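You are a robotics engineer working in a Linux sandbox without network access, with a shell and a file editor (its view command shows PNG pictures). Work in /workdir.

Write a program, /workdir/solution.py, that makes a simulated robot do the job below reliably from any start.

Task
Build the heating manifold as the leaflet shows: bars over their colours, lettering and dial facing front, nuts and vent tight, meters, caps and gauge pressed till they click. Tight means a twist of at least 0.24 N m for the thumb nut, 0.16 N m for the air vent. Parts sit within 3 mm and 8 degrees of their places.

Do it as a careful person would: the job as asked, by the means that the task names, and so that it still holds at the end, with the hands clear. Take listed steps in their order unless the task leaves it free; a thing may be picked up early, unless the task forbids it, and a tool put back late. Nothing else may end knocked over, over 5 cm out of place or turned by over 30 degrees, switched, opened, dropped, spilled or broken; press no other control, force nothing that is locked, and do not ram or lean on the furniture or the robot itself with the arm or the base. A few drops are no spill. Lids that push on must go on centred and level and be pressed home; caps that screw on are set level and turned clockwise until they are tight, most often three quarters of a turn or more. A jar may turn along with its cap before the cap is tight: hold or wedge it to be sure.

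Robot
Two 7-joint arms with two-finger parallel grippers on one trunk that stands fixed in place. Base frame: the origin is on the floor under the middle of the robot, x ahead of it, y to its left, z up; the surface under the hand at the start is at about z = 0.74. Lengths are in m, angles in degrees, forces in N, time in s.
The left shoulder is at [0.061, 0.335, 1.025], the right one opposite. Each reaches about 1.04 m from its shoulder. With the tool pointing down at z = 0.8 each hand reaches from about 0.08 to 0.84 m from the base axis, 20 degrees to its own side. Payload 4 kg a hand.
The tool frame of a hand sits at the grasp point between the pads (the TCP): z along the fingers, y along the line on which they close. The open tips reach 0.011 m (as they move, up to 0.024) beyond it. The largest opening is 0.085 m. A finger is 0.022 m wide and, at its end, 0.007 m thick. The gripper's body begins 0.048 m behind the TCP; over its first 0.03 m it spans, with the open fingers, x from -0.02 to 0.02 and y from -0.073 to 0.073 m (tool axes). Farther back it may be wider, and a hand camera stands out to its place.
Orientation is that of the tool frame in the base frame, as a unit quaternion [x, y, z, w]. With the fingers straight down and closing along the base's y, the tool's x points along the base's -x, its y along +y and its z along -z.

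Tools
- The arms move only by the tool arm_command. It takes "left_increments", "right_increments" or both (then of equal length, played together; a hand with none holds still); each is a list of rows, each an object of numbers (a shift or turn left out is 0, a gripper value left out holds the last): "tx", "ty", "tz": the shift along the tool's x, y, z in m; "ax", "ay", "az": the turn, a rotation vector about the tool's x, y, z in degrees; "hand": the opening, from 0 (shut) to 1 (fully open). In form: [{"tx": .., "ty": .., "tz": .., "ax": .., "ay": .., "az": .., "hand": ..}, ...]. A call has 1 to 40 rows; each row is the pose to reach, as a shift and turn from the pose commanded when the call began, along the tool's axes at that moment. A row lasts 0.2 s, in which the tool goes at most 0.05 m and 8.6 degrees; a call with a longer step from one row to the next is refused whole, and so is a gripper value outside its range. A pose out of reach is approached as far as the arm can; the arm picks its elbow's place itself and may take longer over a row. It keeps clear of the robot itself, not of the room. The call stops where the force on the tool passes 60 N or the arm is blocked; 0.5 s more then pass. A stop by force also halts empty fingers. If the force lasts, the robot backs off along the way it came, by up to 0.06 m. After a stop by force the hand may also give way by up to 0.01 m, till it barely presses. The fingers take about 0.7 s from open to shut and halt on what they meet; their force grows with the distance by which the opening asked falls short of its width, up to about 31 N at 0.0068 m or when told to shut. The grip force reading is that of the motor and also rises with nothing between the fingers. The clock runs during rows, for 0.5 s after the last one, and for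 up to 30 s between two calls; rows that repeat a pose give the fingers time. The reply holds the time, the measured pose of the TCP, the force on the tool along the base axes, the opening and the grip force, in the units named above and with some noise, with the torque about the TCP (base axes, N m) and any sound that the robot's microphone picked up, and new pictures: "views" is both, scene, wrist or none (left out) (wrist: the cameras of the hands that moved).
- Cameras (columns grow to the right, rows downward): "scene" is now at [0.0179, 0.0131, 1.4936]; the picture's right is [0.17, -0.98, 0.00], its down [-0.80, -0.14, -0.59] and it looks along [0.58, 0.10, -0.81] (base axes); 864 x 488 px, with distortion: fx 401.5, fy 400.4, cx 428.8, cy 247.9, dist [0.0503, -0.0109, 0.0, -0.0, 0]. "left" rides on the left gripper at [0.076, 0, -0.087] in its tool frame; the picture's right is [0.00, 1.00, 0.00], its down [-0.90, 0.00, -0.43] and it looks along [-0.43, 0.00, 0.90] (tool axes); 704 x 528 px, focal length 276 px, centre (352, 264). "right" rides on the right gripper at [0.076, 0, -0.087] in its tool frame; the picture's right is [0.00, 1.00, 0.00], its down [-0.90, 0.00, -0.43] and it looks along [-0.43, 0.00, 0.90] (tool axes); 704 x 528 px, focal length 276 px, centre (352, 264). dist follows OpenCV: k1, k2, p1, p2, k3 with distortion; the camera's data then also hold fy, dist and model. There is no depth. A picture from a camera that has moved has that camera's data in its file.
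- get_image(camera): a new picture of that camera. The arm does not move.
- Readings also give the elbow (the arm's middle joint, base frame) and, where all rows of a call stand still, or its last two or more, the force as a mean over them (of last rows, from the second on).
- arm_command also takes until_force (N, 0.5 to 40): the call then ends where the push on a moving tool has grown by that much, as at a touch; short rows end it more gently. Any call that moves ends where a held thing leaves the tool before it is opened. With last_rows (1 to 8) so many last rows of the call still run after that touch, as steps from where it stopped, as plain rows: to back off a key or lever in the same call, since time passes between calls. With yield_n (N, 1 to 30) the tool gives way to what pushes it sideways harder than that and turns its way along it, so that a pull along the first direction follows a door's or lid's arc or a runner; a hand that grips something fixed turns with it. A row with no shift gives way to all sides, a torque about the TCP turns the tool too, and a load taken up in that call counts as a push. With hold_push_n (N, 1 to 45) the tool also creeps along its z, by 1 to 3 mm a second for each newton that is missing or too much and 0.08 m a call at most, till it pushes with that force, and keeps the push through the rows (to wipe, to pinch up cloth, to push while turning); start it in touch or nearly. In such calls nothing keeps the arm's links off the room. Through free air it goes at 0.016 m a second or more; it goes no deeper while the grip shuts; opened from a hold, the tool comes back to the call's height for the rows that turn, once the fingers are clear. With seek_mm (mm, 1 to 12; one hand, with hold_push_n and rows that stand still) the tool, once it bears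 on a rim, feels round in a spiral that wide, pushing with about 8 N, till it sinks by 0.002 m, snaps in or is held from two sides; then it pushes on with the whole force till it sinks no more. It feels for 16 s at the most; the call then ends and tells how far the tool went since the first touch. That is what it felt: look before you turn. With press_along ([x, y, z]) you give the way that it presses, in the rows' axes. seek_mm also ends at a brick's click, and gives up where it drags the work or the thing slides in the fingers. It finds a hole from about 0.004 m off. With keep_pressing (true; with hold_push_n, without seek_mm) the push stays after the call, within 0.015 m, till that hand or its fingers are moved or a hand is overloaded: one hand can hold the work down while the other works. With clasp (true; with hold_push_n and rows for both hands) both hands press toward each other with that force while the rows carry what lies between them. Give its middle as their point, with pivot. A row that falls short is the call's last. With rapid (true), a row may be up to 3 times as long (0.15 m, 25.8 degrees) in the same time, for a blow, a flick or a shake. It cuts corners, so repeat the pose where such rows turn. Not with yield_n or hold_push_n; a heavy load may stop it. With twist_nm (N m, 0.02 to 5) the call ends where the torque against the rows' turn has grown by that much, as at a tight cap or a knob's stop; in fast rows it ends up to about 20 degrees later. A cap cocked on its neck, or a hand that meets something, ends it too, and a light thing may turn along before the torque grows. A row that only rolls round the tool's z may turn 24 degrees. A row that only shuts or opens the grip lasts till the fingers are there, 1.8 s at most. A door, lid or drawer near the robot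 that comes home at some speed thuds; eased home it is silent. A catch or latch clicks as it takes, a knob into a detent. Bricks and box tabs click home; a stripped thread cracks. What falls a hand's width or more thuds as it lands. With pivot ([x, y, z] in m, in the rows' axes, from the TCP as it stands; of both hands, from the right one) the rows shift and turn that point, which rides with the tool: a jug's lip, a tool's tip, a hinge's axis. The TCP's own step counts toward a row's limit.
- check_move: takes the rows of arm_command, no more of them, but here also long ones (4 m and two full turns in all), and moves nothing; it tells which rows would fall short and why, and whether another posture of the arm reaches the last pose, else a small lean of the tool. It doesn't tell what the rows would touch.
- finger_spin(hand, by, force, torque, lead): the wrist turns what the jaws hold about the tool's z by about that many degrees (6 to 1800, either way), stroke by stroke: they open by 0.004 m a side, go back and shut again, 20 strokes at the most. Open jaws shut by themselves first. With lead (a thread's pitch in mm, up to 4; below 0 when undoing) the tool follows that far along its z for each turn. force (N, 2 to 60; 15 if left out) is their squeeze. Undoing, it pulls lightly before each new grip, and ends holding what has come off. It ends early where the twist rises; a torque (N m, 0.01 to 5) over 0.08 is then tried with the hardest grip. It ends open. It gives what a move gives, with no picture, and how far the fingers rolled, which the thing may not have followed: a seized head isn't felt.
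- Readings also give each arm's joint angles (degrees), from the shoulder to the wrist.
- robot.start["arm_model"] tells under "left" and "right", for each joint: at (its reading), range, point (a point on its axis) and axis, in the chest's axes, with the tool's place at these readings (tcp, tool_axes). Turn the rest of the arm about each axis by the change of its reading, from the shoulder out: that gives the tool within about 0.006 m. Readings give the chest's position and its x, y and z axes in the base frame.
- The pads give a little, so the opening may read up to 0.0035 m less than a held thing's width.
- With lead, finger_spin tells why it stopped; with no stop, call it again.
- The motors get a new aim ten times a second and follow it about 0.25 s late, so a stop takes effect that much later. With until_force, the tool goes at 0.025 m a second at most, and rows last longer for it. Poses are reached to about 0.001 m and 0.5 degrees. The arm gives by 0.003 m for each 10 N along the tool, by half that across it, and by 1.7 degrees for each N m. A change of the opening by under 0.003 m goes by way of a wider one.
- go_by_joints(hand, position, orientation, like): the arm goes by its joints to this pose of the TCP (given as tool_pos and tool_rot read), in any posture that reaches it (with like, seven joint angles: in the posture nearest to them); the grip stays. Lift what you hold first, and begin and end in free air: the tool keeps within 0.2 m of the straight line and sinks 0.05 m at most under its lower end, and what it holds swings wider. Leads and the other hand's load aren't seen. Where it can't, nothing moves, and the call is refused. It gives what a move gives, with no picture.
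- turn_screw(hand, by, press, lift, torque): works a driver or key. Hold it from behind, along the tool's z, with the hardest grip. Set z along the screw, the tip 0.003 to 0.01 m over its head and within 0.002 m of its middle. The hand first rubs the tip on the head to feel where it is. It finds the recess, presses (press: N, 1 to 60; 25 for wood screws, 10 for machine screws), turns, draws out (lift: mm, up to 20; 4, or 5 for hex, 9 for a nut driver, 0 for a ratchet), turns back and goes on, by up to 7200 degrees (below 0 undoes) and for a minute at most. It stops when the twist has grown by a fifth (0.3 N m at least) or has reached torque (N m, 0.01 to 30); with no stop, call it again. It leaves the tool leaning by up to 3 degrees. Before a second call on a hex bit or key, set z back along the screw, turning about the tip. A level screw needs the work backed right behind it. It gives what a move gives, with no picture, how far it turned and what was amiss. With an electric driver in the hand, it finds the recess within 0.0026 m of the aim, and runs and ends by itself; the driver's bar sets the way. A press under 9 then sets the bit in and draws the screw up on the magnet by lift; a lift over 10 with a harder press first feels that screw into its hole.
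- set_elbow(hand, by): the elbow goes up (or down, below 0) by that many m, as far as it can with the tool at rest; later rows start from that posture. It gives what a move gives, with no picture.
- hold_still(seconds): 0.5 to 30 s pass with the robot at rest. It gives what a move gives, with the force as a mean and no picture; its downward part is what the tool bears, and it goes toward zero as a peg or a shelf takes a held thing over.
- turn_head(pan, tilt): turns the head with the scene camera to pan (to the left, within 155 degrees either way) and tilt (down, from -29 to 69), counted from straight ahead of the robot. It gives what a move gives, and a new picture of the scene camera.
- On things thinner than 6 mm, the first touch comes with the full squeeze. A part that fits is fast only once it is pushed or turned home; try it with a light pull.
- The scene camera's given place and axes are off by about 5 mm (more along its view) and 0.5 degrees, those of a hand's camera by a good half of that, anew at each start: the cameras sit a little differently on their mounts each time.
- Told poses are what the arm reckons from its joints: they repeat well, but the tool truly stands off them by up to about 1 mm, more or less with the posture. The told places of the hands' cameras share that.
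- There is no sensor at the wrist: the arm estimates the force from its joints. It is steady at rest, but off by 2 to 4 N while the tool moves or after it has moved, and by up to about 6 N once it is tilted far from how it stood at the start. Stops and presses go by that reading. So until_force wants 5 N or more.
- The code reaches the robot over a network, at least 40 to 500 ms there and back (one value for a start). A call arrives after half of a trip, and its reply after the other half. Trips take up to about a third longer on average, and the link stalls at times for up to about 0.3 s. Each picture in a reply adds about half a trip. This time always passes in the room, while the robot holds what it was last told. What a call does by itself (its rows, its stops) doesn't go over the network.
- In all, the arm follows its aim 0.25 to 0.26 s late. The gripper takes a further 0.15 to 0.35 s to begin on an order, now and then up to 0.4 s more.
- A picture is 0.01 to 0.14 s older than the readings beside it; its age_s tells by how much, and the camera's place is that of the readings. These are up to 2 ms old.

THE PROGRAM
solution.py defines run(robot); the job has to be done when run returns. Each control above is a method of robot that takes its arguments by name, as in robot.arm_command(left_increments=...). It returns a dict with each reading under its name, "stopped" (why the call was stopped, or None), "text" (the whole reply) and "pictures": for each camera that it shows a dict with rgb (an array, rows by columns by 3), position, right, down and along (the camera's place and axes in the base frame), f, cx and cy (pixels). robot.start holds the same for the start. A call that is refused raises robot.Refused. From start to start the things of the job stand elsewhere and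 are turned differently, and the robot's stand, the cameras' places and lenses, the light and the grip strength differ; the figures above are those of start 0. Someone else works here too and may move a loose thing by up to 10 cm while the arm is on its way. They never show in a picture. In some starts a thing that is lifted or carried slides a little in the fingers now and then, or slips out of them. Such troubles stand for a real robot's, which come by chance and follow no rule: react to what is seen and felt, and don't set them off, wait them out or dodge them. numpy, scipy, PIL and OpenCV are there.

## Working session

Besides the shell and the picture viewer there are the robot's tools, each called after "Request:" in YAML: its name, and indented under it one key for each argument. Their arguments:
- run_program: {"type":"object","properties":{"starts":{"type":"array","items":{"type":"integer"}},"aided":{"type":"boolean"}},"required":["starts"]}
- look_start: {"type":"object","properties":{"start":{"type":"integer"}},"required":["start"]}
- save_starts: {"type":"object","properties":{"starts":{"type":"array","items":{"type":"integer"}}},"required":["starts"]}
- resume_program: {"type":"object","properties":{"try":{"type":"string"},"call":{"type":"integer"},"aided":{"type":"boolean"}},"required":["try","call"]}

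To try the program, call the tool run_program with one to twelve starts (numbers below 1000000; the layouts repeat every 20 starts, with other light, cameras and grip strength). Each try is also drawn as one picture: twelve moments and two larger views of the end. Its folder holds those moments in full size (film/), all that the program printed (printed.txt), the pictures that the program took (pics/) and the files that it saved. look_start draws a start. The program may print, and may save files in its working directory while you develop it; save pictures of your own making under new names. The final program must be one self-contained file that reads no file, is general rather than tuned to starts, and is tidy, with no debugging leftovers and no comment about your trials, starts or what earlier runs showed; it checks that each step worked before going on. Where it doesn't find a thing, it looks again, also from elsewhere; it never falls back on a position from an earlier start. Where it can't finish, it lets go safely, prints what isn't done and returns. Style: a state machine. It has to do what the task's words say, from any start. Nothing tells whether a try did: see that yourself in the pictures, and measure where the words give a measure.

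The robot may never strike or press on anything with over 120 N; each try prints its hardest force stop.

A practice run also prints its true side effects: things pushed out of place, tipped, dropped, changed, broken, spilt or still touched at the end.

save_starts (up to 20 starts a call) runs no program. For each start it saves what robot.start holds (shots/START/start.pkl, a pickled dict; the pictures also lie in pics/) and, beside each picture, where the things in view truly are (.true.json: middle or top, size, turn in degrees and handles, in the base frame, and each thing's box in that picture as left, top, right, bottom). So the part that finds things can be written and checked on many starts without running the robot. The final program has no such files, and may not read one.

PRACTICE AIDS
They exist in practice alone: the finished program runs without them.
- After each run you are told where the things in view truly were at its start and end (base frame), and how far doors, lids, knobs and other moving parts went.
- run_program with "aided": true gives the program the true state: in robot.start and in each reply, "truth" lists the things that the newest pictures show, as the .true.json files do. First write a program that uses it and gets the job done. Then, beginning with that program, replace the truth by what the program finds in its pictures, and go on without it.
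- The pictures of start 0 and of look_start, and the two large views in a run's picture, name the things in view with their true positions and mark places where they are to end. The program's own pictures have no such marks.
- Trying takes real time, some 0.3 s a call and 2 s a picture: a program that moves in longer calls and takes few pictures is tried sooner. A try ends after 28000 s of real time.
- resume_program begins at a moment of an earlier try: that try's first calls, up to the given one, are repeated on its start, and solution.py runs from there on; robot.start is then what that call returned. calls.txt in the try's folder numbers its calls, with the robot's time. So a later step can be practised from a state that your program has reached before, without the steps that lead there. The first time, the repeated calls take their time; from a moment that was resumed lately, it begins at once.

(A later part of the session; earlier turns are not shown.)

```bash
cd /workdir; cat src/g_machine.py dev/tail.py dev/mk.py dev/lib.py dev/h1.py
```

```text
# ----------------------------------------------------------------------------
# The state machine. Each state is a method that returns the next one.
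# ----------------------------------------------------------------------------

class Builder:
    def __init__(self, robot):
        self.robot = robot
        self.arms = [Arm(robot, side) for side in ("left", "right")]
        self.jobs = leaflet_jobs()
        self.bench = self.job = self.arm = self.thing = self.plan = self.held = None

    def run(self, state):
        while state:
            try:
                state = state()
            except Setback as setback:
                print(f"setback: {setback}")
                state = None

    # -- helpers

    def use(self, arm):
        for other in self.arms:
            if other is not arm:
                other.park(self.bench.leaflet.place[1, 3])
        self.arm = arm

    def travel(self, target, **options):
        """Move the working arm over everything on the bench."""
        hanging, reach = gripper_tip(self.arm.width), 0.0
        if self.held is not None:
            hanging = carry(self.held, self.thing.kind.shape.corners)[:, 2].max()
            reach = self.thing.kind.shape.radius
        depth = self.bench.leaflet.place[0, 3] - 20 - 0.7 * reach
        self.arm.travel(target, self.bench.ceiling() + hanging + 25, depth, **options)

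    def picture(self, target, **options):
        self.travel(target, views="wrist", **options)
        return self.arm.view()

    def lookouts(self, arm):
        foot = self.bench.leaflet.place
        return [foot @ tool_pose(x, arm.sign * 320, 300, 180, lean) for x, lean in ((-400, 0), (-150, -8))]

    def seat_of(self, job):
        return (job.base.thing if job.base else self.bench.bracket).place @ job.seat

    # -- getting to know the bench

    def survey(self):
        for arm in self.arms:
            arm.park()
            arm.raise_elbow()
        for pan, tilt in ((0, 52), (15, 45), (-15, 58)):
            picture = self.robot.turn_head(pan=pan, tilt=tilt)["pictures"]["scene"]
            view = View(picture, camera_place(picture), [(gripper_shape(85), arm.tool) for arm in self.arms])
            sights = [(view, view.clear())]
            leaflets = candidates(sights, LEAFLET, [pose()], grid(5), 0.7)
            brackets = candidates(sights, BRACKET, turns(BRACKET, 5), grid(8), 0.65)
            if leaflets and brackets:
                self.bench = Bench(leaflets[0], brackets[0])
                return self.calibrate
        raise Setback("the bracket or the leaflet is not in sight")

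    def calibrate(self):
        """Look round with each hand, and learn from the bracket just where its camera sits."""
        bench, overviews, all_views = self.bench, [], []
        for arm in self.arms[::-1]:
            self.use(arm)
            views = [self.picture(tool) for tool in self.lookouts(arm)]
            middle = bench.bracket.place[:3, 3]
            for winding, lean in ((180, -20), (110, 20), (50, 0), (260, 15)):
                tool = tool_pose(*middle, heading(middle - arm.shoulder) + winding, lean) @ pose(20 * (lean < 0), 0, -185)
                views.append(self.picture(tool))
            nearby = candidates([(view, view.clear()) for view in views[2:]], BRACKET,
                                [bench.bracket.place @ pose(yaw=yaw) for yaw in np.arange(-6, 6.1, 1.5)],
                                dots(range(-42, 43, 3), range(-42, 43, 3), [0]), 0.6)
            if not nearby:
                raise Setback("the bracket is not where it was seen")
            terms = [(view, lambda x, view=view: inv(view.place @ pose(*x[:6])) @ nearby[0] @ pose(*x[6:]))
                     for view in views]
            x, quality = align(BRACKET.shape, terms, (3, 3, 4, 0.15, 0.15, 0.15, 10, 10, 3, 2),
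                               (16, 12, 12, 8, 8, 6, 4, 3, 2, 1.5, 1.5))
            if quality < 0.5:
                raise Setback(f"the {arm.side} camera could not be set true")
            arm.mount = arm.mount @ pose(*x[:6])
            bench.bracket.place = nearby[0] @ pose(*x[6:])
            arm.bench_z, bench.bracket.place[2, 3] = bench.bracket.place[2, 3], BENCH_Z
            for view in views:
                view.place = view.place @ pose(*x[:6])
            overviews.append(views[1])
            all_views = views[2:] + all_views + views[:2]
        leaflets = candidates([(view, view.clear()) for view in overviews], LEAFLET, [bench.leaflet.place],
                              dots(range(-44, 45, 2), range(-44, 45, 2), [0]), 0.6)
        if leaflets:
            bench.leaflet.place = fit(overviews, LEAFLET.shape, leaflets[0], (5, 5))[0]
        if not bench.find_stock(overviews):
            raise Setback("the bars or the rack are not in sight")
        for view in all_views:
            bench.notice(view)
        return self.choose

    # -- one part after the other

    def choose(self):
        self.job = next((job for job in self.jobs if not job.thing), None)
        if not self.job:
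            return self.finish
        job, bench = self.job, self.bench
        things = [thing for thing in bench.stock + bench.loose if thing.kind is job.kind]
        if not things:
            raise Setback(f"no {job.kind.name} is known")
        self.thing = min(things, key=lambda thing: apart(thing.place, self.seat_of(job)))
        self.plan = plan_move(bench, self.arms, self.thing, self.seat_of(job), job.entry)
        if not self.plan:
            raise Setback("no plan")
        return self.approach

    def approach(self):
        self.use(self.plan.arm)
        arm, bench, kind = self.arm, self.bench, self.thing.kind
        expected = self.thing.place
        top = kind.shape.corners[:, 2].max()
        view = self.picture(raised(expected @ self.plan.grip, top - kind.tip + 25), opening=FULL_OPENING)
        if self.thing in bench.loose:
            fresh = [thing for thing in bench.notice(view) if thing.kind is kind and apart(thing.place, expected) < 20]
            if not fresh:
                raise Setback("not there")
            self.thing = fresh[0]
            turn = wrap(yaw_of(expected) - yaw_of(self.thing.place))
            self.thing.place = self.thing.place @ pose(yaw=kind.repeat * round(turn / kind.repeat) if kind.repeat else turn)
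        place, quality = fit([view], kind.shape, raised(self.thing.place, arm.bench_z - BENCH_Z),
                             (3, 3, 0, 3 * bool(kind.repeat)), (8, 6, 4, 3, 2, 1.5, 1.5), bench.shapes(self.thing))
        self.quality = quality
        if quality < 0.35:
            raise Setback("not there")
        self.thing.place = place
        return self.grasp

    def grasp(self):
        arm, thing, kind = self.arm, self.thing, self.thing.kind
        tool = thing.place @ self.plan.grip
        tool = arm.within_reach(raised(tool, 15), carry(raised(tool, 15), [0, 0, 15]))[0]
        tool = raised(tool, -15)
        top = kind.shape.corners[:, 2].max()
        arm.expect_free(arm.line(arm.within_reach(raised(tool, top - kind.tip + 4))[0], opening=kind.width + SLACK))
        arm.expect_free(arm.line(tool, 6, until_force=12))
        arm.grip(0, views="wrist")
        if abs(arm.width - kind.width) > 4:
            raise Setback(f"the grip is {arm.width:.1f} wide")
        self.held = squeezed(inv(arm.tool) @ thing.place, self.plan.grip)
        self.bench.remove(thing)
        arm.expect_free(arm.line(raised(arm.tool, 22), 8))
        return self.carry

    def carry(self):
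        arm, job, bench, kind = self.arm, self.job, self.bench, self.thing.kind
        goal = self.seat_of(job) @ pose(yaw=self.plan.turn)
        view = self.picture(raised(goal @ inv(self.held), job.entry + 22))
        base = job.base.thing if job.base else bench.bracket
        load = (kind.shape, arm.tool @ self.held)
        place, quality = fit([view], base.kind.shape, base.place, (2, 2, 1, 0.5), (8, 6, 4, 3, 2, 1.5, 1.5),
                             bench.shapes(base) + [load])
        self.quality = quality
        if quality < 0.35:
            raise Setback("the manifold is not where it was")
        change = place @ inv(base.place)
        for thing in bench.manifold:
            thing.place = change @ thing.place
        return self.seat

    def seat(self):
        arm, job = self.arm, self.job
        tool = self.seat_of(job) @ pose(yaw=self.plan.turn) @ inv(self.held)
        arm.expect_free(arm.line(raised(tool, job.entry + 3), 10))
        arm.line(raised(tool, -2), 5, until_force=8)
        self.goal = tool
        return self.fasten

    def fasten(self):
        arm, job = self.arm, self.job
        if arm.tool[2, 3] - self.goal[2, 3] > 2.5 or job.clicks:
            arm.follow([arm.tool] * 5, hold_push_n=25 if job.clicks else 12, seek_mm=4,
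                       press_along=(-arm.tool[2, :3]).tolist())
        if job.twist:
            for _ in range(4):
                if arm.call("finger_spin", hand=arm.side, by=1800, force=20, torque=job.twist, lead=1.25)["stopped"]:
                    break
        return self.release

    def release(self):
        arm, job, kind = self.arm, self.job, self.thing.kind
        arm.grip(kind.width + SLACK)
        self.held = None
        job.thing = self.thing
        job.thing.place = self.seat_of(job) @ pose(yaw=self.plan.turn)
        top = kind.shape.corners[:, 2].max()
        arm.expect_free(arm.line(arm.within_reach(raised(arm.tool, max(top, job.entry) - kind.tip + 8))[0], 10))
        arm.line(arm.within_reach(raised(arm.tool, 20))[0], opening=FULL_OPENING, views="wrist")
        self.bench.manifold.append(job.thing)
        return self.choose

    def finish(self):
        for arm in self.arms:
            arm.park(self.bench.leaflet.place[1, 3])


def run(robot):
    builder = Builder(robot)
    builder.run(builder.survey)


# ---- development harness
import pickle, os, time, io, traceback
CFG = dict(__CFG__)
class Proxy:
    def __init__(s, robot, n): s._r, s.n, s.start, s.Refused, s.last = robot, n, robot.start, robot.Refused, None
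    def __getattr__(s, name):
        f = getattr(s._r, name)
        def g(**k):
            s.n += 1
            try: r = f(**k)
            except s._r.Refused as e:
                LOG(f'   #{s.n} {name} REFUSED {e}'); raise
            s.last = r
            side = k.get('hand') or ('left' if 'left_increments' in k else 'right')
            opt = {a: (np.round(b, 2).tolist() if isinstance(b, (list, float)) else b) for a, b in k.items() if 'increments' not in a and a not in ('hand', 'position', 'orientation', 'like')}
            rows = k.get(side + '_increments')
            extra = [l for l in r['text'].split('\n') if l.split(':')[0] not in r and l.strip() and not l.startswith(('time_s', 'stopped'))]
            other = {a: b for a, b in r.items() if not a.startswith(('left', 'right', 'chest', 'head', 'time_s', 'text', 'pictures', 'truth', 'stopped'))}
            if name == 'finger_spin' and CFG.get('v'): LOG(r['text'])
            if side + '_tool_pos' in r:
                LOG(f"   #{s.n} t{r['time_s']:.0f} {name[:6]} {side[0]} n{len(rows or [])} {opt} -> {np.round(1000*np.array(r[side+'_tool_pos']),1).tolist()} w{1000*r[side+'_gripper_width']:.1f} F{r[side+'_ft_force']} j3,7 {r[side+'_joint angles'][2]:.0f},{r[side+'_joint angles'][6]:.0f} {(r['stopped'] or '').split('; the commanded')[0].replace('the force on the tool changed by as much as was asked','TOUCH').replace('stopped in row','@')} {other or ''} {extra or ''}")
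            return r
        return g
_LOGF = []
def LOG(*a):
    if not _LOGF: _LOGF.append(open('log.txt', 'w'))
    _print(*a, file=_LOGF[0], flush=True)
_print = print
def print(*a):
    _print(*a); LOG('>>', *a)
def xyz(T): return np.round(np.r_[T[:3, 3], wrap(yaw_of(T)), tilt_of(T)], 1).tolist()
KINDS = {k: v for k, v in list(globals().items()) if isinstance(v, Kind)}
class Pk(pickle.Pickler):
    def persistent_id(s, o):
        if isinstance(o, Proxy): return 'robot'
        if isinstance(o, Kind): return next(k for k, v in KINDS.items() if v is o)
        if isinstance(o, dict) and 'pictures' in o: return 'reply'
    def reducer_override(s, o):
        if isinstance(o, type) and globals().get(o.__name__) is o and o.__name__ in ('Builder', 'Arm', 'Bench', 'Thing', 'Job', 'Plan', 'View', 'Shape', 'Prism'):
            return eval, (f"__import__('builtins')._G['{o.__name__}']",)
        return NotImplemented
def unpk(path, robot):
    import builtins; builtins._G = globals()
    class U(pickle.Unpickler):
        def persistent_load(s, i): return robot if i == 'robot' else None if i == 'reply' else KINDS[i]
    return U(open(path, 'rb')).load()
def wrap_state(name):
    f = getattr(Builder, name)
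    def g(self, *a):
        os.makedirs('ck', exist_ok=True)
        with open(f'ck/{self.robot.n:04d}_{name}.pk', 'wb') as o: Pk(o).dump(self)
        t = time.process_time(); LOG(f'[{self.robot.n}] {name} {self.job.name if self.job else ""}')
        r = f(self, *a)
        if name == 'choose' and self.job and self.plan: LOG('     plan', self.job.name, self.plan.arm.side, round(self.plan.cost, 1), 'thing', xyz(self.thing.place), 'lean', round(self.plan.arm.coordinates(self.plan.grip)[4]), 'cpu', round(time.process_time() - t, 1))
        if name == 'calibrate':
            for t in self.bench.manifold + self.bench.holders + self.bench.stock + self.bench.loose + [self.bench.leaflet]: LOG('     ', t.kind.name, xyz(t.place))
        return r
    g.__name__ = name
    setattr(Builder, name, g)
for _n in STATES if 'STATES' in globals() else [n for n, f in vars(Builder).items() if callable(f) and f.__code__.co_argcount == 1 and not n.startswith('_') and n not in CFG.get('nostate', ())]: wrap_state(_n)
_fit = fit
def fit(views, shape, place, *a, **k):
    r = _fit(views, shape, place, *a, **k)
    import sys as _s
    fr = _s._getframe(1)
    if 'self' in fr.f_locals and isinstance(fr.f_locals['self'], Builder): LOG('     fit', fr.f_code.co_name, 'd', xyz(inv(place) @ r[0]), 'at', xyz(r[0])[:3], 'q%.2f' % r[1])
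    return r
__HOOK__
def run(robot):
    try:
        if CFG.get('ck'):
            n = int(os.path.basename(CFG['ck'])[:4]); p = Proxy(robot, n); b = unpk(CFG['ck'], p)
            state = getattr(b, CFG.get('state') or os.path.basename(CFG['ck'])[5:-3])
            fresh = leaflet_jobs()
            for j, k in zip(b.jobs, fresh):
                for a, v in vars(k).items():
                    if a not in ('base', 'thing') and (a not in vars(j) or a in CFG.get('refresh', ('seat', 'entry', 'clicks', 'twist'))): setattr(j, a, v)
            for arm in b.arms:
                arm.reply = robot.start
        else:
            p = Proxy(robot, 0); b = Builder(p); state = b.survey
        b.run(state)
    except StopIteration: pass
    except Exception:
        print(traceback.format_exc())
"""mk.py [final] [ck=path] [state=name] [hook=file]"""
import sys,glob
src=''.join(open(f).read() for f in sorted(glob.glob('/workdir/src/[a-z]_*.py')))
if 'final' not in sys.argv:
    cfg=dict(a.split('=',1) for a in sys.argv[1:])
    if 'ck' in cfg: cfg['ck']=sorted(glob.glob('/workdir/runs/'+cfg['ck']+'*'))[0]; print(cfg['ck'])
    hook=open('/workdir/dev/'+cfg['hook']).read() if 'hook' in cfg else ''
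    src+=open('/workdir/dev/tail.py').read().replace('__CFG__',repr(cfg)).replace('__HOOK__',hook)
open('/workdir/solution.py','w').write(src); compile(src,'s','exec')
import glob,pickle,sys,time
exec(''.join(open(f).read() for f in sorted(glob.glob('/workdir/src/[a-e]_*.py'))))
sys.path.insert(0,'/workdir/dev')
from sv import load,grid as sheet
np.set_printoptions(suppress=True,precision=2,linewidth=170)
def mkview(l,mount=None,tint=None,block=()):
    tag,side,p,tool,w,truth=l
    if side=='scene': v=View(p,camera_place(p),block)
    else:
        t=frame((camera_place(p)@inv(MOUNT))[:3,:3],tool[:3,3])
        v=View(p,t@(MOUNT if mount is None else mount),[(gripper_shape(round(w),False),t)],tint); v.tool=t
    v.rgb=np.ascontiguousarray(p['rgb']); v.tag=tag; v.side=side
    return v
def xyz(T): return np.r_[T[:3,3],wrap(yaw_of(T))]
def draw(view,items,scale=2,crop=None,blockers=()):
    im=cv2.resize(view.rgb[:,:,::-1],None,fx=scale,fy=scale,interpolation=cv2.INTER_CUBIC).copy(); U=[]
    for shape,place in items:
        if not shape.drawn: continue
        _,uv,_=view.outline(shape,inv(view.place)@place,blockers); U.append(uv)
        for u in (uv+0.5)*scale-0.5: cv2.circle(im,tuple(np.round(u*16).astype(int)),10,(0,255,0),-1,cv2.LINE_AA,4)
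    if crop is not None and sum(map(len,U)):
        U=np.vstack(U); lo=np.maximum((U.min(0)-crop)*scale,0).astype(int); hi=((U.max(0)+crop)*scale).astype(int); im=im[lo[1]:hi[1],lo[0]:hi[0]]
    return im
_u=unpk
def unpk(p,r):
    b=_u(p,r)
    for j in b.jobs[:2]: j.thing.place[2,3]+=2.4
    return b
```

```bash
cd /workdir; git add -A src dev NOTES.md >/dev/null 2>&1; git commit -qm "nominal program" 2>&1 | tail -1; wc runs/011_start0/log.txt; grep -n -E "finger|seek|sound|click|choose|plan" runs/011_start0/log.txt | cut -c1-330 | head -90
```

```text
bash: line 67: git: command not found
  545  5689 35863 runs/011_start0/log.txt
2:   #76 t201 arm_co l n5 {'hold_push_n': 12, 'seek_mm': 4, 'press_along': [-0.0, 0.01, 1.0]} -> [608.5, 181.6, 855.2] w31.2 F[1.8, -1.2, -2.1] j3,7 9,-12 @ 5 (left hand): it sank and bears again, or is held from two sides {'the left tool went since the first touch': [-0.0008, 0.0, -0.0007]} 
10:left_finger_force: 0.0
19:right_finger_force: 0.0
25:fingers rolled: 930.0
27:   #77 t268 finger l n0 {'by': 1800, 'force': 20, 'torque': 0.34, 'lead': 1.25} -> [609.0, 181.6, 851.9] w46.8 F[-0.3, -0.8, -2.5] j3,7 -46,166  {'fingers rolled': 930.0, 'strokes': 6} 
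35:left_finger_force: 0.0
44:right_finger_force: 0.0
50:fingers rolled: 720.0
52:   #78 t330 finger l n0 {'by': 1800, 'force': 20, 'torque': 0.34, 'lead': 1.25} -> [609.5, 181.7, 849.3] w45.9 F[1.6, -0.5, -1.0] j3,7 -47,166  {'fingers rolled': 720.0, 'strokes': 5} 
60:left_finger_force: 0.2
69:right_finger_force: 0.1
75:fingers rolled: 500.0
78:   #79 t387 finger l n0 {'by': 1800, 'force': 20, 'torque': 0.34, 'lead': 1.25} -> [609.0, 181.7, 847.8] w45.9 F[1.8, -0.6, -3.1] j3,7 -41,138 the twist at the wrist rose to the torque asked for {'fingers rolled': 500.0, 'strokes': 5} 
83:[82] choose thumb nut 1
84:     plan thumb nut 2 left 0.9 thing [438.0, 448.8, 740.0, 0.0, 0.0] lean 0 cpu 0.1
101:   #92 t415 arm_co l n5 {'hold_push_n': 12, 'seek_mm': 4, 'press_along': [-0.0, -0.01, 1.0]} -> [622.9, -68.0, 855.7] w31.5 F[1.6, -2.5, -0.5] j3,7 1,-38 @ 5 (left hand): it sank and bears again, or is held from two sides {'the left tool went since the first touch': [-0.0008, -0.0001, -0.0071]} 
109:left_finger_force: 0.0
118:right_finger_force: 0.1
124:fingers rolled: 920.0
126:   #93 t480 finger l n0 {'by': 1800, 'force': 20, 'torque': 0.34, 'lead': 1.25} -> [622.6, -68.3, 852.8] w47.1 F[1.8, 0.2, -2.0] j3,7 -25,154  {'fingers rolled': 920.0, 'strokes': 6} 
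134:left_finger_force: 0.1
143:right_finger_force: 0.1
149:fingers rolled: 720.0
151:   #94 t542 finger l n0 {'by': 1800, 'force': 20, 'torque': 0.34, 'lead': 1.25} -> [621.8, -66.9, 850.9] w46.8 F[3.7, -0.6, -1.2] j3,7 -26,154  {'fingers rolled': 720.0, 'strokes': 5} 
159:left_finger_force: 0.0
168:right_finger_force: 0.0
174:fingers rolled: 552.0
177:   #95 t608 finger l n0 {'by': 1800, 'force': 20, 'torque': 0.34, 'lead': 1.25} -> [622.5, -67.9, 849.6] w45.9 F[1.8, -1.7, 0.2] j3,7 -1,5 the twist at the wrist rose to the torque asked for {'fingers rolled': 552.0, 'strokes': 6} 
182:[98] choose thumb nut 2
183:     plan insert 1 right 20.6 thing [639.0, -136.2, 740.0, 25.2, 0.0] lean -10 cpu 0.1
204:[110] choose insert 1
205:     plan insert 2 left 13.8 thing [438.4, -70.1, 740.0, 43.8, 0.0] lean 0 cpu 0.1
226:[122] choose insert 2
227:     plan insert 3 right 17.2 thing [810.8, -411.2, 740.0, 40.7, 0.0] lean -10 cpu 0.1
248:[134] choose insert 3
249:     plan cap 1 left 5.0 thing [562.3, -182.1, 740.0, -0.0, 0.0] lean 0 cpu 0.2
266:   #144 t730 arm_co l n5 {'hold_push_n': 25, 'seek_mm': 4, 'press_along': [-0.01, 0.0, 1.0]} -> [657.3, 136.5, 849.8] w33.3 F[2.2, -1.9, -0.8] j3,7 -14,18 @ 5 (left hand): it sank and bears again, or is held from two sides {'the left tool went since the first touch': [-0.0002, -0.0004, -0.0011], 'heard': 'snap'} 
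271:[147] choose cap 1
272:     plan cap 2 right 7.0 thing [557.7, -239.1, 740.0, 0.0, 0.0] lean -10 cpu 0.7
289:   #157 t768 arm_co r n5 {'hold_push_n': 25, 'seek_mm': 4, 'press_along': [-0.17, -0.0, 0.99]} -> [657.4, 84.8, 852.1] w33.6 F[-1.0, 0.5, -0.2] j3,7 2,34 @ 5 (right hand): it sank and bears again, or is held from two sides {'the right tool went since the first touch': [-0.0005, 0.0, -0.0017], 'heard': 'snap'} 
294:[160] choose cap 2
295:     plan cap 3 right 6.4 thing [485.8, -358.9, 740.0, 0.0, 0.0] lean -10 cpu 0.3
311:   #169 t800 arm_co r n5 {'hold_push_n': 25, 'seek_mm': 4, 'press_along': [-0.18, -0.01, 0.98]} -> [660.5, 35.3, 840.0] w33.6 F[-0.1, -0.1, 0.0] j3,7 0,35 @ 5 (right hand): it sank and bears again, or is held from two sides {'the right tool went since the first touch': [-0.0004, 0.0004, -0.0143], 'heard': 'snap'} 
316:[172] choose cap 3
317:     plan air vent right 0.1 thing [662.4, -376.6, 745.0, -93.1, 0.0] lean 0 cpu 0.1
333:   #181 t831 arm_co r n5 {'hold_push_n': 12, 'seek_mm': 4, 'press_along': [-0.0, -0.0, 1.0]} -> [664.7, -16.7, 873.4] w30.9 F[0.2, -0.7, -0.2] j3,7 5,22 @ 5 (right hand): it sank and bears again, or is held from two sides {'the right tool went since the first touch': [-0.0002, -0.0001, -0.0003]} 
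341:left_finger_force: 0.0
350:right_finger_force: 0.0
356:fingers rolled: 910.0
358:   #182 t896 finger r n0 {'by': 1800, 'force': 20, 'torque': 0.24, 'lead': 1.25} -> [664.6, -16.5, 870.5] w45.9 F[-0.9, 0.8, -0.3] j3,7 28,-161  {'fingers rolled': 910.0, 'strokes': 6} 
366:left_finger_force: 0.1
375:right_finger_force: 0.1
381:fingers rolled: 502.0
384:   #183 t952 finger r n0 {'by': 1800, 'force': 20, 'torque': 0.24, 'lead': 1.25} -> [664.4, -16.1, 869.9] w46.8 F[1.2, -0.7, -0.8] j3,7 13,-90 the twist at the wrist rose to the torque asked for {'fingers rolled': 502.0, 'strokes': 5} 
389:[186] choose air vent
390:     plan meter 1 right 1.8 thing [736.2, -200.4, 745.0, -63.1, 0.0] lean 0 cpu 0.2
406:   #195 t977 arm_co r n5 {'hold_push_n': 25, 'seek_mm': 4, 'press_along': [0.0, -0.0, 1.0]} -> [567.4, 131.5, 861.6] w15.6 F[-0.1, 0.7, 0.4] j3,7 -2,-10 @ 5 (right hand): it sank and bears again, or is held from two sides {'the right tool went since the first touch': [-0.0005, -0.0001, -0.0008], 'heard': 'snap'} 
411:[198] choose meter 1
412:     plan meter 2 right 0.8 thing [732.9, -260.3, 745.0, -63.1, 0.0] lean 0 cpu 0.2
428:   #207 t1007 arm_co r n5 {'hold_push_n': 25, 'seek_mm': 4, 'press_along': [0.0, 0.0, 1.0]} -> [569.0, 81.3, 861.6] w15.6 F[-0.8, 0.5, 1.7] j3,7 -8,21 @ 5 (right hand): it sank and bears again, or is held from two sides {'the right tool went since the first touch': [-0.0002, -0.0004, -0.0001]} 
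433:[210] choose meter 2
434:     plan meter 3 right 1.2 thing [729.6, -320.2, 745.0, -63.1, 0.0] lean 0 cpu 0.1
450:   #219 t1033 arm_co r n5 {'hold_push_n': 25, 'seek_mm': 4, 'press_along': [0.0, -0.0, 1.0]} -> [572.6, 32.9, 860.9] w15.6 F[-0.6, -0.9, 1.1] j3,7 -9,24 @ 5 (right hand): it sank and bears again, or is held from two sides {'the right tool went since the first touch': [-0.0003, 0.0, -0.0008], 'heard': 'snap'} 
455:[222] choose meter 3
456:     plan collar 1 left 0.6 thing [481.8, 123.1, 740.0, 0.0, 0.0] lean 0 cpu 0.2
477:[234] choose collar 1
478:     plan collar 2 right 0.8 thing [492.3, -203.1, 740.0, 0.0, 0.0] lean 0 cpu 0.2
499:[246] choose collar 2
500:     plan collar 3 right 6.3 thing [825.6, -282.4, 740.0, 0.0, 0.0] lean -10 cpu 0.3
516:   #255 t1116 arm_co r n5 {'hold_push_n': 12, 'seek_mm': 4, 'press_along': [-0.17, -0.0, 0.99]} -> [571.0, 28.5, 845.3] w33.9 F[-0.2, 0.5, 1.2] j3,7 -14,25 @ 5 (right hand): it sank and bears again, or is held from two sides {'the right tool went since the first touch': [-0.0005, -0.0007, -0.0128]} 
521:[258] choose collar 3
522:     plan gauge right 3.4 thing [726.3, -380.1, 745.0, -93.1, 0.0] lean 0 cpu 0.0
538:   #267 t1142 arm_co r n5 {'hold_push_n': 25, 'seek_mm': 4, 'press_along': [0.01, -0.01, 1.0]} -> [575.0, -25.6, 876.2] w21.9 F[0.7, -0.1, 1.1] j3,7 -18,53 @ 5 (right hand): it sank and bears again, or is held from two sides {'the right tool went since the first touch': [-0.0007, -0.0013, -0.0114], 'heard': 'snap'} 
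543:[270] choose gauge
```

```bash
cd /workdir; sed -n '3,27p' runs/011_start0/log.txt | cut -c1-400; echo ....; sed -n '76,78p;183,290p' runs/011_start0/log.txt | cut -c1-235 | grep -v '^\[' 
```

```text
time_s: 268.2
left_tool_pos: [0.609, 0.1816, 0.8519]
left_tool_rot: [0.248, 0.969, 0.004, 0.008]
left_ft_force: [-0.3, -0.8, -2.5]
left_mean force: [0.12, 0.56, -1.65]
left_ft_torque: [0.18, -0.25, 0.14]
left_gripper_width: 0.0468
left_finger_force: 0.0
left_joint angles: [-7.3, 53.3, -46.2, 75.7, 39.9, 66.5, 166.1]
left_elbow: [0.391, 0.38, 1.28]
right_tool_pos: [0.3494, -0.3614, 1.0697]
right_tool_rot: [1.0, -0.001, -0.001, 0.003]
right_ft_force: [0.7, 0.2, -0.1]
right_mean force: [0.77, 0.32, -0.15]
right_ft_torque: [-0.04, 0.07, -0.01]
right_gripper_width: 0.0852
right_finger_force: 0.0
right_joint angles: [-1.5, -2.3, 4.4, 104.4, 0.5, 78.0, 5.8]
right_elbow: [0.0431, -0.335, 1.4451]
chest position: [0.0, 0.0001, 1.0248]
chest axes: [[1.0, 0.0, 0.0], [0.0, 1.0, 0.0], [0.0, 0.0, 1.0]]
head pan, tilt: [0.1, 52.0]
fingers rolled: 930.0
strokes: 6
   #77 t268 finger l n0 {'by': 1800, 'force': 20, 'torque': 0.34, 'lead': 1.25} -> [609.0, 181.6, 851.9] w46.8 F[-0.3, -0.8, -2.5] j3,7 -46,166  {'fingers rolled': 930.0, 'strokes': 6} 
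....
strokes: 5
stopped: the twist at the wrist rose to the torque asked for
   #79 t387 finger l n0 {'by': 1800, 'force': 20, 'torque': 0.34, 'lead': 1.25} -> [609.0, 181.7, 847.8] w45.9 F[1.8, -0.6, -3.1] j3,7 -41,138 the twist at the wrist rose to the torque asked for {'fingers rolled': 500.0, 'strokes': 5} 
     plan insert 1 right 20.6 thing [639.0, -136.2, 740.0, 25.2, 0.0] lean -10 cpu 0.1
   #99 t617 arm_co l n19 {} -> [348.4, 436.7, 1070.4] w85.2 F[1.0, -1.8, -1.9] j3,7 17,20   
   #100 t622 arm_co r n21 {'views': 'wrist'} -> [640.6, -139.6, 819.7] w85.2 F[-0.4, 0.5, 0.6] j3,7 -20,96   
     fit approach d [0.0, 0.1, -0.0, -0.3, 0.0] at [638.4, -136.0, 740.3] q0.71
   #101 t624 arm_co r n2 {} -> [640.3, -138.6, 799.9] w34.5 F[0.8, -0.4, -0.8] j3,7 -21,100   
   #102 t626 arm_co r n5 {'until_force': 12} -> [640.2, -139.7, 780.4] w34.5 F[0.5, 0.9, 0.0] j3,7 -21,100   
   #103 t627 arm_co r n1 {'views': 'wrist'} -> [640.2, -139.6, 780.4] w20.1 F[0.2, 0.5, -0.4] j3,7 -21,100   
   #104 t629 arm_co r n4 {} -> [639.7, -138.5, 803.1] w20.1 F[0.2, -0.8, -1.6] j3,7 -21,100   
   #105 t633 arm_co r n20 {'views': 'wrist'} -> [653.1, 134.2, 887.9] w20.1 F[-0.1, -0.5, -1.2] j3,7 2,-5   
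     fit carry d [0.3, -0.0, -0.0, -0.0, 0.0] at [661.2, 58.8, 782.3] q0.84
   #106 t635 arm_co r n3 {} -> [653.2, 134.7, 869.8] w20.1 F[0.1, -0.9, 0.3] j3,7 1,-5   
   #107 t637 arm_co r n5 {'until_force': 8} -> [652.8, 134.6, 854.3] w20.1 F[-3.2, -2.1, 4.6] j3,7 2,-5   
   #108 t638 arm_co r n1 {} -> [652.8, 134.5, 854.3] w33.9 F[-1.0, -0.6, 0.9] j3,7 2,-5   
   #109 t640 arm_co r n4 {} -> [653.5, 134.7, 874.5] w33.9 F[0.0, -0.3, -1.4] j3,7 2,-5   
   #110 t642 arm_co r n2 {'views': 'wrist'} -> [653.7, 134.7, 894.2] w85.2 F[-0.6, -0.4, -0.3] j3,7 2,-5   
     plan insert 2 left 13.8 thing [438.4, -70.1, 740.0, 43.8, 0.0] lean 0 cpu 0.1
   #111 t646 arm_co r n19 {} -> [350.6, -363.0, 1069.0] w85.2 F[0.9, -0.2, 0.2] j3,7 16,6   
   #112 t650 arm_co l n17 {'views': 'wrist'} -> [438.8, -69.7, 818.0] w85.2 F[1.4, -2.3, -0.5] j3,7 -10,-7   
     fit approach d [0.0, -0.0, -0.0, 0.2, 0.0] at [439.0, -70.5, 740.0] q0.71
   #113 t652 arm_co l n2 {} -> [439.0, -70.3, 798.6] w33.9 F[1.8, -0.4, -2.3] j3,7 -10,-7   
   #114 t654 arm_co l n5 {'until_force': 12} -> [439.4, -70.5, 778.5] w33.9 F[1.6, -0.3, -1.6] j3,7 -9,-7   
   #115 t655 arm_co l n1 {'views': 'wrist'} -> [439.4, -70.6, 778.9] w20.1 F[1.5, 0.2, -1.0] j3,7 -9,-7   
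   #116 t657 arm_co l n4 {} -> [439.2, -70.9, 801.3] w20.1 F[0.7, 0.2, -1.8] j3,7 -10,-7   
   #117 t661 arm_co l n14 {'views': 'wrist'} -> [660.2, 87.2, 885.9] w20.1 F[3.5, -1.4, -1.0] j3,7 -5,3   
     fit carry d [-0.5, 0.1, -0.5, 0.0, 0.0] at [661.3, 59.4, 781.8] q0.70
   #118 t662 arm_co l n3 {} -> [660.4, 86.7, 867.8] w20.1 F[2.7, -1.4, -3.1] j3,7 -5,3   
   #119 t664 arm_co l n5 {'until_force': 8} -> [660.1, 87.0, 852.0] w20.1 F[0.8, -0.7, 2.1] j3,7 -5,3   
   #120 t665 arm_co l n1 {} -> [659.9, 86.7, 849.9] w33.9 F[0.7, -0.5, -1.8] j3,7 -5,2   
   #121 t667 arm_co l n4 {} -> [659.7, 87.1, 873.3] w33.9 F[3.7, -1.3, -1.7] j3,7 -5,3   
   #122 t668 arm_co l n2 {'views': 'wrist'} -> [659.5, 87.2, 893.5] w84.9 F[2.1, -2.0, -1.4] j3,7 -5,3   
     plan insert 3 right 17.2 thing [810.8, -411.2, 740.0, 40.7, 0.0] lean -10 cpu 0.1
   #123 t673 arm_co l n17 {} -> [350.3, 436.7, 1071.4] w84.9 F[1.4, -1.4, -2.2] j3,7 8,20   
   #124 t677 arm_co r n17 {'views': 'wrist'} -> [806.2, -412.9, 818.5] w85.2 F[-0.1, -0.2, 0.3] j3,7 13,23   
     fit approach d [-0.1, -0.1, -0.0, 0.3, 0.0] at [809.7, -411.2, 740.3] q0.56
   #125 t679 arm_co r n2 {} -> [806.4, -412.4, 800.0] w33.6 F[-1.8, 0.7, 0.5] j3,7 12,24   
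   #126 t680 arm_co r n5 {'until_force': 12} -> [806.3, -411.8, 781.0] w33.6 F[0.1, -0.7, -1.0] j3,7 12,24   
   #127 t682 arm_co r n1 {'views': 'wrist'} -> [806.5, -411.7, 781.0] w20.1 F[0.5, -0.8, -0.9] j3,7 12,25   
   #128 t683 arm_co r n4 {} -> [806.0, -412.0, 802.4] w20.1 F[0.9, 0.6, -2.7] j3,7 12,25   
   #129 t688 arm_co r n21 {'views': 'wrist'} -> [661.6, 36.7, 888.9] w20.1 F[-0.2, -1.5, -1.3] j3,7 11,7   
     fit carry d [0.6, -0.6, -0.2, 0.0, 0.0] at [660.8, 58.7, 781.5] q0.76
   #130 t690 arm_co r n3 {} -> [660.1, 34.8, 870.2] w20.1 F[0.8, -0.5, -1.3] j3,7 11,8   
   #131 t691 arm_co r n5 {'until_force': 8} -> [659.5, 35.3, 853.9] w20.1 F[-0.6, 2.0, 2.5] j3,7 10,8   
   #132 t693 arm_co r n1 {} -> [659.5, 35.2, 853.8] w33.9 F[-2.0, 0.7, -0.6] j3,7 10,8   
   #133 t694 arm_co r n4 {} -> [659.4, 34.7, 874.1] w33.9 F[-1.0, 0.7, -0.9] j3,7 11,7   
   #134 t696 arm_co r n2 {'views': 'wrist'} -> [658.6, 34.4, 893.7] w85.2 F[0.7, -0.2, -1.3] j3,7 11,7   
     plan cap 1 left 5.0 thing [562.3, -182.1, 740.0, -0.0, 0.0] lean 0 cpu 0.2
   #135 t701 arm_co r n17 {} -> [349.5, -362.0, 1069.8] w85.2 F[0.0, 1.7, -0.6] j3,7 24,5   
   #136 t706 arm_co l n21 {'views': 'wrist'} -> [561.5, -181.9, 824.7] w84.9 F[0.3, -2.1, -0.5] j3,7 -12,-4   
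     fit approach d [0.1, -0.1, -0.0, 0.0, 0.0] at [562.5, -181.9, 740.0] q0.77
   #137 t707 arm_co l n2 {} -> [561.8, -182.5, 804.0] w48.0 F[0.3, -0.9, -1.5] j3,7 -12,-3   
   #138 t709 arm_co l n5 {'until_force': 12} -> [563.4, -180.9, 779.9] w48.0 F[0.5, -1.5, -0.1] j3,7 -12,-4   
   #139 t711 arm_co l n1 {'views': 'wrist'} -> [563.3, -181.0, 780.1] w33.3 F[-0.1, -1.9, -0.1] j3,7 -12,-4   
   #140 t712 arm_co l n4 {} -> [562.7, -181.9, 801.6] w33.3 F[1.6, 0.9, -2.0] j3,7 -12,-3   
   #141 t716 arm_co l n14 {'views': 'wrist'} -> [657.7, 137.9, 905.3] w33.3 F[-0.4, -1.6, -0.5] j3,7 -14,18   
     fit carry d [-0.9, 0.4, -0.4, -0.1, 0.0] at [661.1, 59.6, 781.1] q0.75
   #142 t717 arm_co l n3 {} -> [656.6, 136.5, 886.1] w33.3 F[2.1, -2.9, 0.7] j3,7 -14,18   
   #143 t719 arm_co l n8 {'until_force': 8} -> [657.1, 137.1, 851.1] w33.3 F[1.5, -1.7, 1.2] j3,7 -14,17   
   #144 t730 arm_co l n5 {'hold_push_n': 25, 'seek_mm': 4, 'press_along': [-0.01, 0.0, 1.0]} -> [657.3, 136.5, 849.8] w33.3 F[2.2, -1.9, -0.8] j3,7 -14,18 @ 5 (left hand): it sank and bears again, or is held from two sides {'the left t
   #145 t732 arm_co l n1 {} -> [657.3, 136.6, 849.8] w47.1 F[2.5, -1.2, -1.5] j3,7 -14,18   
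   #146 t733 arm_co l n4 {} -> [657.1, 136.9, 878.3] w47.7 F[0.5, 0.8, -2.4] j3,7 -14,18   
   #147 t735 arm_co l n2 {'views': 'wrist'} -> [657.5, 136.5, 898.0] w85.2 F[2.2, -2.1, -2.3] j3,7 -14,18   
     plan cap 2 right 7.0 thing [557.7, -239.1, 740.0, 0.0, 0.0] lean -10 cpu 0.7
   #148 t740 arm_co l n15 {} -> [350.3, 437.8, 1070.8] w85.2 F[1.1, -3.2, -0.8] j3,7 1,21   
   #149 t742 arm_co r n11 {'views': 'wrist'} -> [554.8, -239.8, 825.6] w85.2 F[0.2, -1.6, -0.3] j3,7 11,18   
     fit approach d [0.2, 0.0, -0.0, 0.0, 0.0] at [557.3, -239.5, 740.3] q0.74
   #150 t744 arm_co r n2 {} -> [554.0, -241.1, 805.6] w47.1 F[0.4, 0.4, 0.0] j3,7 10,19   
   #151 t746 arm_co r n5 {'until_force': 12} -> [554.2, -240.4, 780.3] w47.1 F[-0.5, 0.2, 0.4] j3,7 9,19   
   #152 t748 arm_co r n1 {'views': 'wrist'} -> [554.6, -240.3, 780.8] w33.9 F[0.2, -0.2, 0.5] j3,7 9,19   
   #153 t749 arm_co r n4 {} -> [554.4, -239.8, 803.3] w33.9 F[1.0, -0.8, -0.9] j3,7 10,18   
   #154 t753 arm_co r n15 {'views': 'wrist'} -> [658.7, 84.4, 906.9] w33.9 F[-0.8, -1.4, 0.8] j3,7 2,32   
     fit carry d [0.4, 0.1, -0.1, 0.1, 0.0] at [661.2, 59.1, 781.0] q0.79
   #155 t754 arm_co r n3 {} -> [658.6, 84.1, 885.8] w33.9 F[0.5, 0.4, 0.3] j3,7 2,32   
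   #156 t757 arm_co r n8 {'until_force': 8} -> [658.2, 84.6, 853.7] w33.9 F[-0.5, -1.1, 3.4] j3,7 2,33   
   #157 t768 arm_co r n5 {'hold_push_n': 25, 'seek_mm': 4, 'press_along': [-0.17, -0.0, 0.99]} -> [657.4, 84.8, 852.1] w33.6 F[-1.0, 0.5, -0.2] j3,7 2,34 @ 5 (right hand): it sank and bears again, or is held from two sides {'the right 
```

```bash
cd /workdir; sed -n '295,334p;385,545p' runs/011_start0/log.txt | cut -c1-215 | grep -v '^\[' | grep -E "plan|fit|until|seek|n1 .'views" | sed -e 's/arm_co //' -e "s/'until_force'/uf/" | cut -c1-190; ls runs/011_start0 runs/011_start0/film | head -40
```

```text
     plan cap 3 right 6.4 thing [485.8, -358.9, 740.0, 0.0, 0.0] lean -10 cpu 0.3
     fit approach d [0.2, -0.0, -0.0, 0.0, 0.0] at [485.0, -359.1, 740.3] q0.79
   #163 t780 r n5 {uf: 12} -> [482.3, -359.6, 780.9] w47.1 F[-0.1, -0.1, 0.8] j3,7 8,25   
   #164 t782 r n1 {'views': 'wrist'} -> [482.1, -358.7, 781.0] w33.9 F[0.3, -0.6, -0.6] j3,7 9,24   
     fit carry d [0.1, -0.2, -0.1, 0.0, 0.0] at [661.0, 59.1, 780.9] q0.78
   #168 t792 r n8 {uf: 8} -> [660.8, 34.7, 854.3] w33.9 F[-2.7, 0.7, 3.7] j3,7 0,37   
   #169 t800 r n5 {'hold_push_n': 25, 'seek_mm': 4, 'press_along': [-0.18, -0.01, 0.98]} -> [660.5, 35.3, 840.0] w33.6 F[-0.1, -0.1, 0.0] j3,7 0,35 @ 5 (right hand): it sank and bears again,
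     plan air vent right 0.1 thing [662.4, -376.6, 745.0, -93.1, 0.0] lean 0 cpu 0.1
     fit approach d [0.2, -1.0, -0.0, -0.0, 0.0] at [661.4, -376.8, 745.3] q0.66
   #175 t812 r n7 {uf: 12} -> [661.5, -376.5, 799.8] w42.3 F[-0.6, 0.4, -0.1] j3,7 15,11   
   #176 t814 r n1 {'views': 'wrist'} -> [661.5, -376.4, 800.1] w30.9 F[-1.2, 1.5, 0.1] j3,7 15,11   
     fit carry d [0.1, -0.2, -0.1, -0.0, 0.0] at [660.8, 58.9, 780.8] q0.70
   #180 t822 r n5 {uf: 8} -> [664.9, -16.5, 873.7] w30.9 F[0.8, 0.4, 1.3] j3,7 6,23 @ 5 (right hand): TOUCH  
   #181 t831 r n5 {'hold_push_n': 12, 'seek_mm': 4, 'press_along': [-0.0, -0.0, 1.0]} -> [664.7, -16.7, 873.4] w30.9 F[0.2, -0.7, -0.2] j3,7 5,22 @ 5 (right hand): it sank and bears again, o
     plan meter 1 right 1.8 thing [736.2, -200.4, 745.0, -63.1, 0.0] lean 0 cpu 0.2
     fit approach d [-0.2, -0.6, -0.0, -0.2, 0.0] at [735.5, -200.5, 745.3] q0.74
   #189 t965 r n8 {uf: 12} -> [735.9, -199.8, 793.2] w29.7 F[1.5, -0.3, 0.3] j3,7 -1,15   
   #190 t966 r n1 {'views': 'wrist'} -> [735.9, -199.8, 793.5] w15.6 F[1.1, -0.2, 0.0] j3,7 -1,15   
     fit carry d [0.8, 0.1, 0.9, -0.1, 0.0] at [571.1, 53.0, 781.7] q0.70
   #194 t975 r n5 {uf: 8} -> [567.6, 131.7, 862.7] w15.6 F[-0.6, 0.1, 3.1] j3,7 -2,-10   
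   #195 t977 r n5 {'hold_push_n': 25, 'seek_mm': 4, 'press_along': [0.0, -0.0, 1.0]} -> [567.4, 131.5, 861.6] w15.6 F[-0.1, 0.7, 0.4] j3,7 -2,-10 @ 5 (right hand): it sank and bears again, o
     plan meter 2 right 0.8 thing [732.9, -260.3, 745.0, -63.1, 0.0] lean 0 cpu 0.2
     fit approach d [-0.5, -0.8, -0.0, 0.0, 0.0] at [732.0, -260.2, 745.3] q0.76
   #201 t990 r n8 {uf: 12} -> [732.1, -260.4, 793.6] w30.3 F[0.6, -0.6, 0.0] j3,7 4,-8   
   #202 t992 r n1 {'views': 'wrist'} -> [732.1, -260.5, 793.5] w15.6 F[0.7, -1.2, -0.7] j3,7 3,-7   
     fit carry d [-0.1, 0.3, -0.1, -0.0, 0.0] at [571.4, 53.2, 781.6] q0.69
   #206 t1001 r n5 {uf: 8} -> [569.2, 81.6, 861.7] w15.6 F[0.1, -0.1, 3.9] j3,7 -8,21  {'heard': 'snap'} 
   #207 t1007 r n5 {'hold_push_n': 25, 'seek_mm': 4, 'press_along': [0.0, 0.0, 1.0]} -> [569.0, 81.3, 861.6] w15.6 F[-0.8, 0.5, 1.7] j3,7 -8,21 @ 5 (right hand): it sank and bears again, or 
     plan meter 3 right 1.2 thing [729.6, -320.2, 745.0, -63.1, 0.0] lean 0 cpu 0.1
     fit approach d [-0.6, -0.0, -0.0, 0.1, 0.0] at [729.3, -319.7, 745.3] q0.69
   #213 t1020 r n8 {uf: 12} -> [729.2, -319.1, 792.8] w30.0 F[-1.4, -0.4, -0.3] j3,7 -7,53   
   #214 t1021 r n1 {'views': 'wrist'} -> [729.3, -319.1, 792.6] w15.6 F[-1.0, -0.5, -0.2] j3,7 -7,53   
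     fit carry d [-0.3, -0.0, -0.1, -0.0, 0.0] at [571.3, 53.4, 781.5] q0.67
   #218 t1030 r n5 {uf: 8} -> [572.8, 32.7, 861.7] w15.6 F[-0.9, -1.0, 3.0] j3,7 -9,24   
   #219 t1033 r n5 {'hold_push_n': 25, 'seek_mm': 4, 'press_along': [0.0, -0.0, 1.0]} -> [572.6, 32.9, 860.9] w15.6 F[-0.6, -0.9, 1.1] j3,7 -9,24 @ 5 (right hand): it sank and bears again, o
     plan collar 1 left 0.6 thing [481.8, 123.1, 740.0, 0.0, 0.0] lean 0 cpu 0.2
     fit approach d [-0.0, 0.0, -0.0, 0.0, 0.0] at [482.4, 123.0, 740.0] q0.84
   #226 t1049 l n5 {uf: 12} -> [482.9, 123.2, 770.8] w47.1 F[2.2, -3.7, -0.5] j3,7 -14,5   
   #227 t1050 l n1 {'views': 'wrist'} -> [482.6, 123.1, 771.4] w34.5 F[3.0, -2.2, -0.8] j3,7 -14,6   
     fit carry d [-0.2, 0.7, -0.3, -0.1, 0.0] at [572.1, 53.7, 781.2] q0.77
   #231 t1059 l n14 {uf: 8} -> [568.1, 131.9, 843.5] w34.5 F[2.1, -3.9, -0.8] j3,7 -18,24   
     plan collar 2 right 0.8 thing [492.3, -203.1, 740.0, 0.0, 0.0] lean 0 cpu 0.2
     fit approach d [0.2, 0.0, -0.0, 0.0, 0.0] at [492.8, -203.4, 740.3] q0.77
   #238 t1074 r n5 {uf: 12} -> [492.5, -204.3, 771.1] w48.0 F[0.1, 0.3, -0.5] j3,7 -1,-1   
   #239 t1077 r n1 {'views': 'wrist'} -> [491.4, -204.4, 771.9] w33.6 F[0.1, -1.0, -1.7] j3,7 -1,-1   
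     fit carry d [0.3, -0.6, -0.1, 0.1, 0.0] at [571.5, 53.4, 781.2] q0.71
   #243 t1087 r n14 {uf: 8} -> [569.3, 80.6, 843.5] w33.6 F[-0.5, 2.4, 1.2] j3,7 -10,20   
     plan collar 3 right 6.3 thing [825.6, -282.4, 740.0, 0.0, 0.0] lean -10 cpu 0.3
     fit approach d [0.1, -0.0, -0.0, 0.0, 0.0] at [825.8, -282.7, 740.3] q0.80
   #249 t1100 r n5 {uf: 12} -> [822.8, -282.6, 773.1] w47.1 F[-0.2, -0.7, 1.2] j3,7 3,-4   
   #250 t1102 r n1 {'views': 'wrist'} -> [822.8, -282.6, 773.3] w34.5 F[0.1, -0.3, 0.9] j3,7 3,-4   
     fit carry d [0.0, -0.3, -0.1, 0.0, 0.0] at [571.2, 53.4, 781.0] q0.73
   #254 t1113 r n14 {uf: 8} -> [571.7, 28.8, 858.3] w33.9 F[-1.3, -0.2, 0.5] j3,7 -14,25 @ 14 (right hand): TOUCH  
   #255 t1116 r n5 {'hold_push_n': 12, 'seek_mm': 4, 'press_along': [-0.17, -0.0, 0.99]} -> [571.0, 28.5, 845.3] w33.9 F[-0.2, 0.5, 1.2] j3,7 -14,25 @ 5 (right hand): it sank and bears again
     plan gauge right 3.4 thing [726.3, -380.1, 745.0, -93.1, 0.0] lean 0 cpu 0.0
     fit approach d [2.2, -1.0, 0.0, -0.0, 0.0] at [725.2, -382.3, 745.3] q0.72
   #261 t1128 r n7 {uf: 12} -> [725.3, -382.3, 807.1] w36.3 F[0.9, -1.3, 0.7] j3,7 -17,85   
   #262 t1129 r n1 {'views': 'wrist'} -> [725.2, -383.1, 808.1] w21.9 F[1.0, -1.3, 1.4] j3,7 -16,84   
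     fit carry d [0.1, -0.2, 0.2, 0.0, 0.0] at [571.0, 53.3, 781.2] q0.80
   #266 t1139 r n5 {uf: 8} -> [575.3, -24.1, 887.5] w21.9 F[-0.2, -0.1, 0.1] j3,7 -18,53 @ 4 (right hand): TOUCH  
   #267 t1142 r n5 {'hold_push_n': 25, 'seek_mm': 4, 'press_along': [0.01, -0.01, 1.0]} -> [575.0, -25.6, 876.2] w21.9 F[0.7, -0.1, 1.1] j3,7 -18,53 @ 5 (right hand): it sank and bears again
runs/011_start0:
calls.txt
ck
film
film.png
log.txt
pics
printed.txt
solution.py

runs/011_start0/film:
00_0s.png
01_25s.png
02_51s.png
03_83s.png
04_107s.png
05_136s.png
06_172s.png
07_330s.png
08_542s.png
09_716s.png
10_952s.png
11_1151s.png
```

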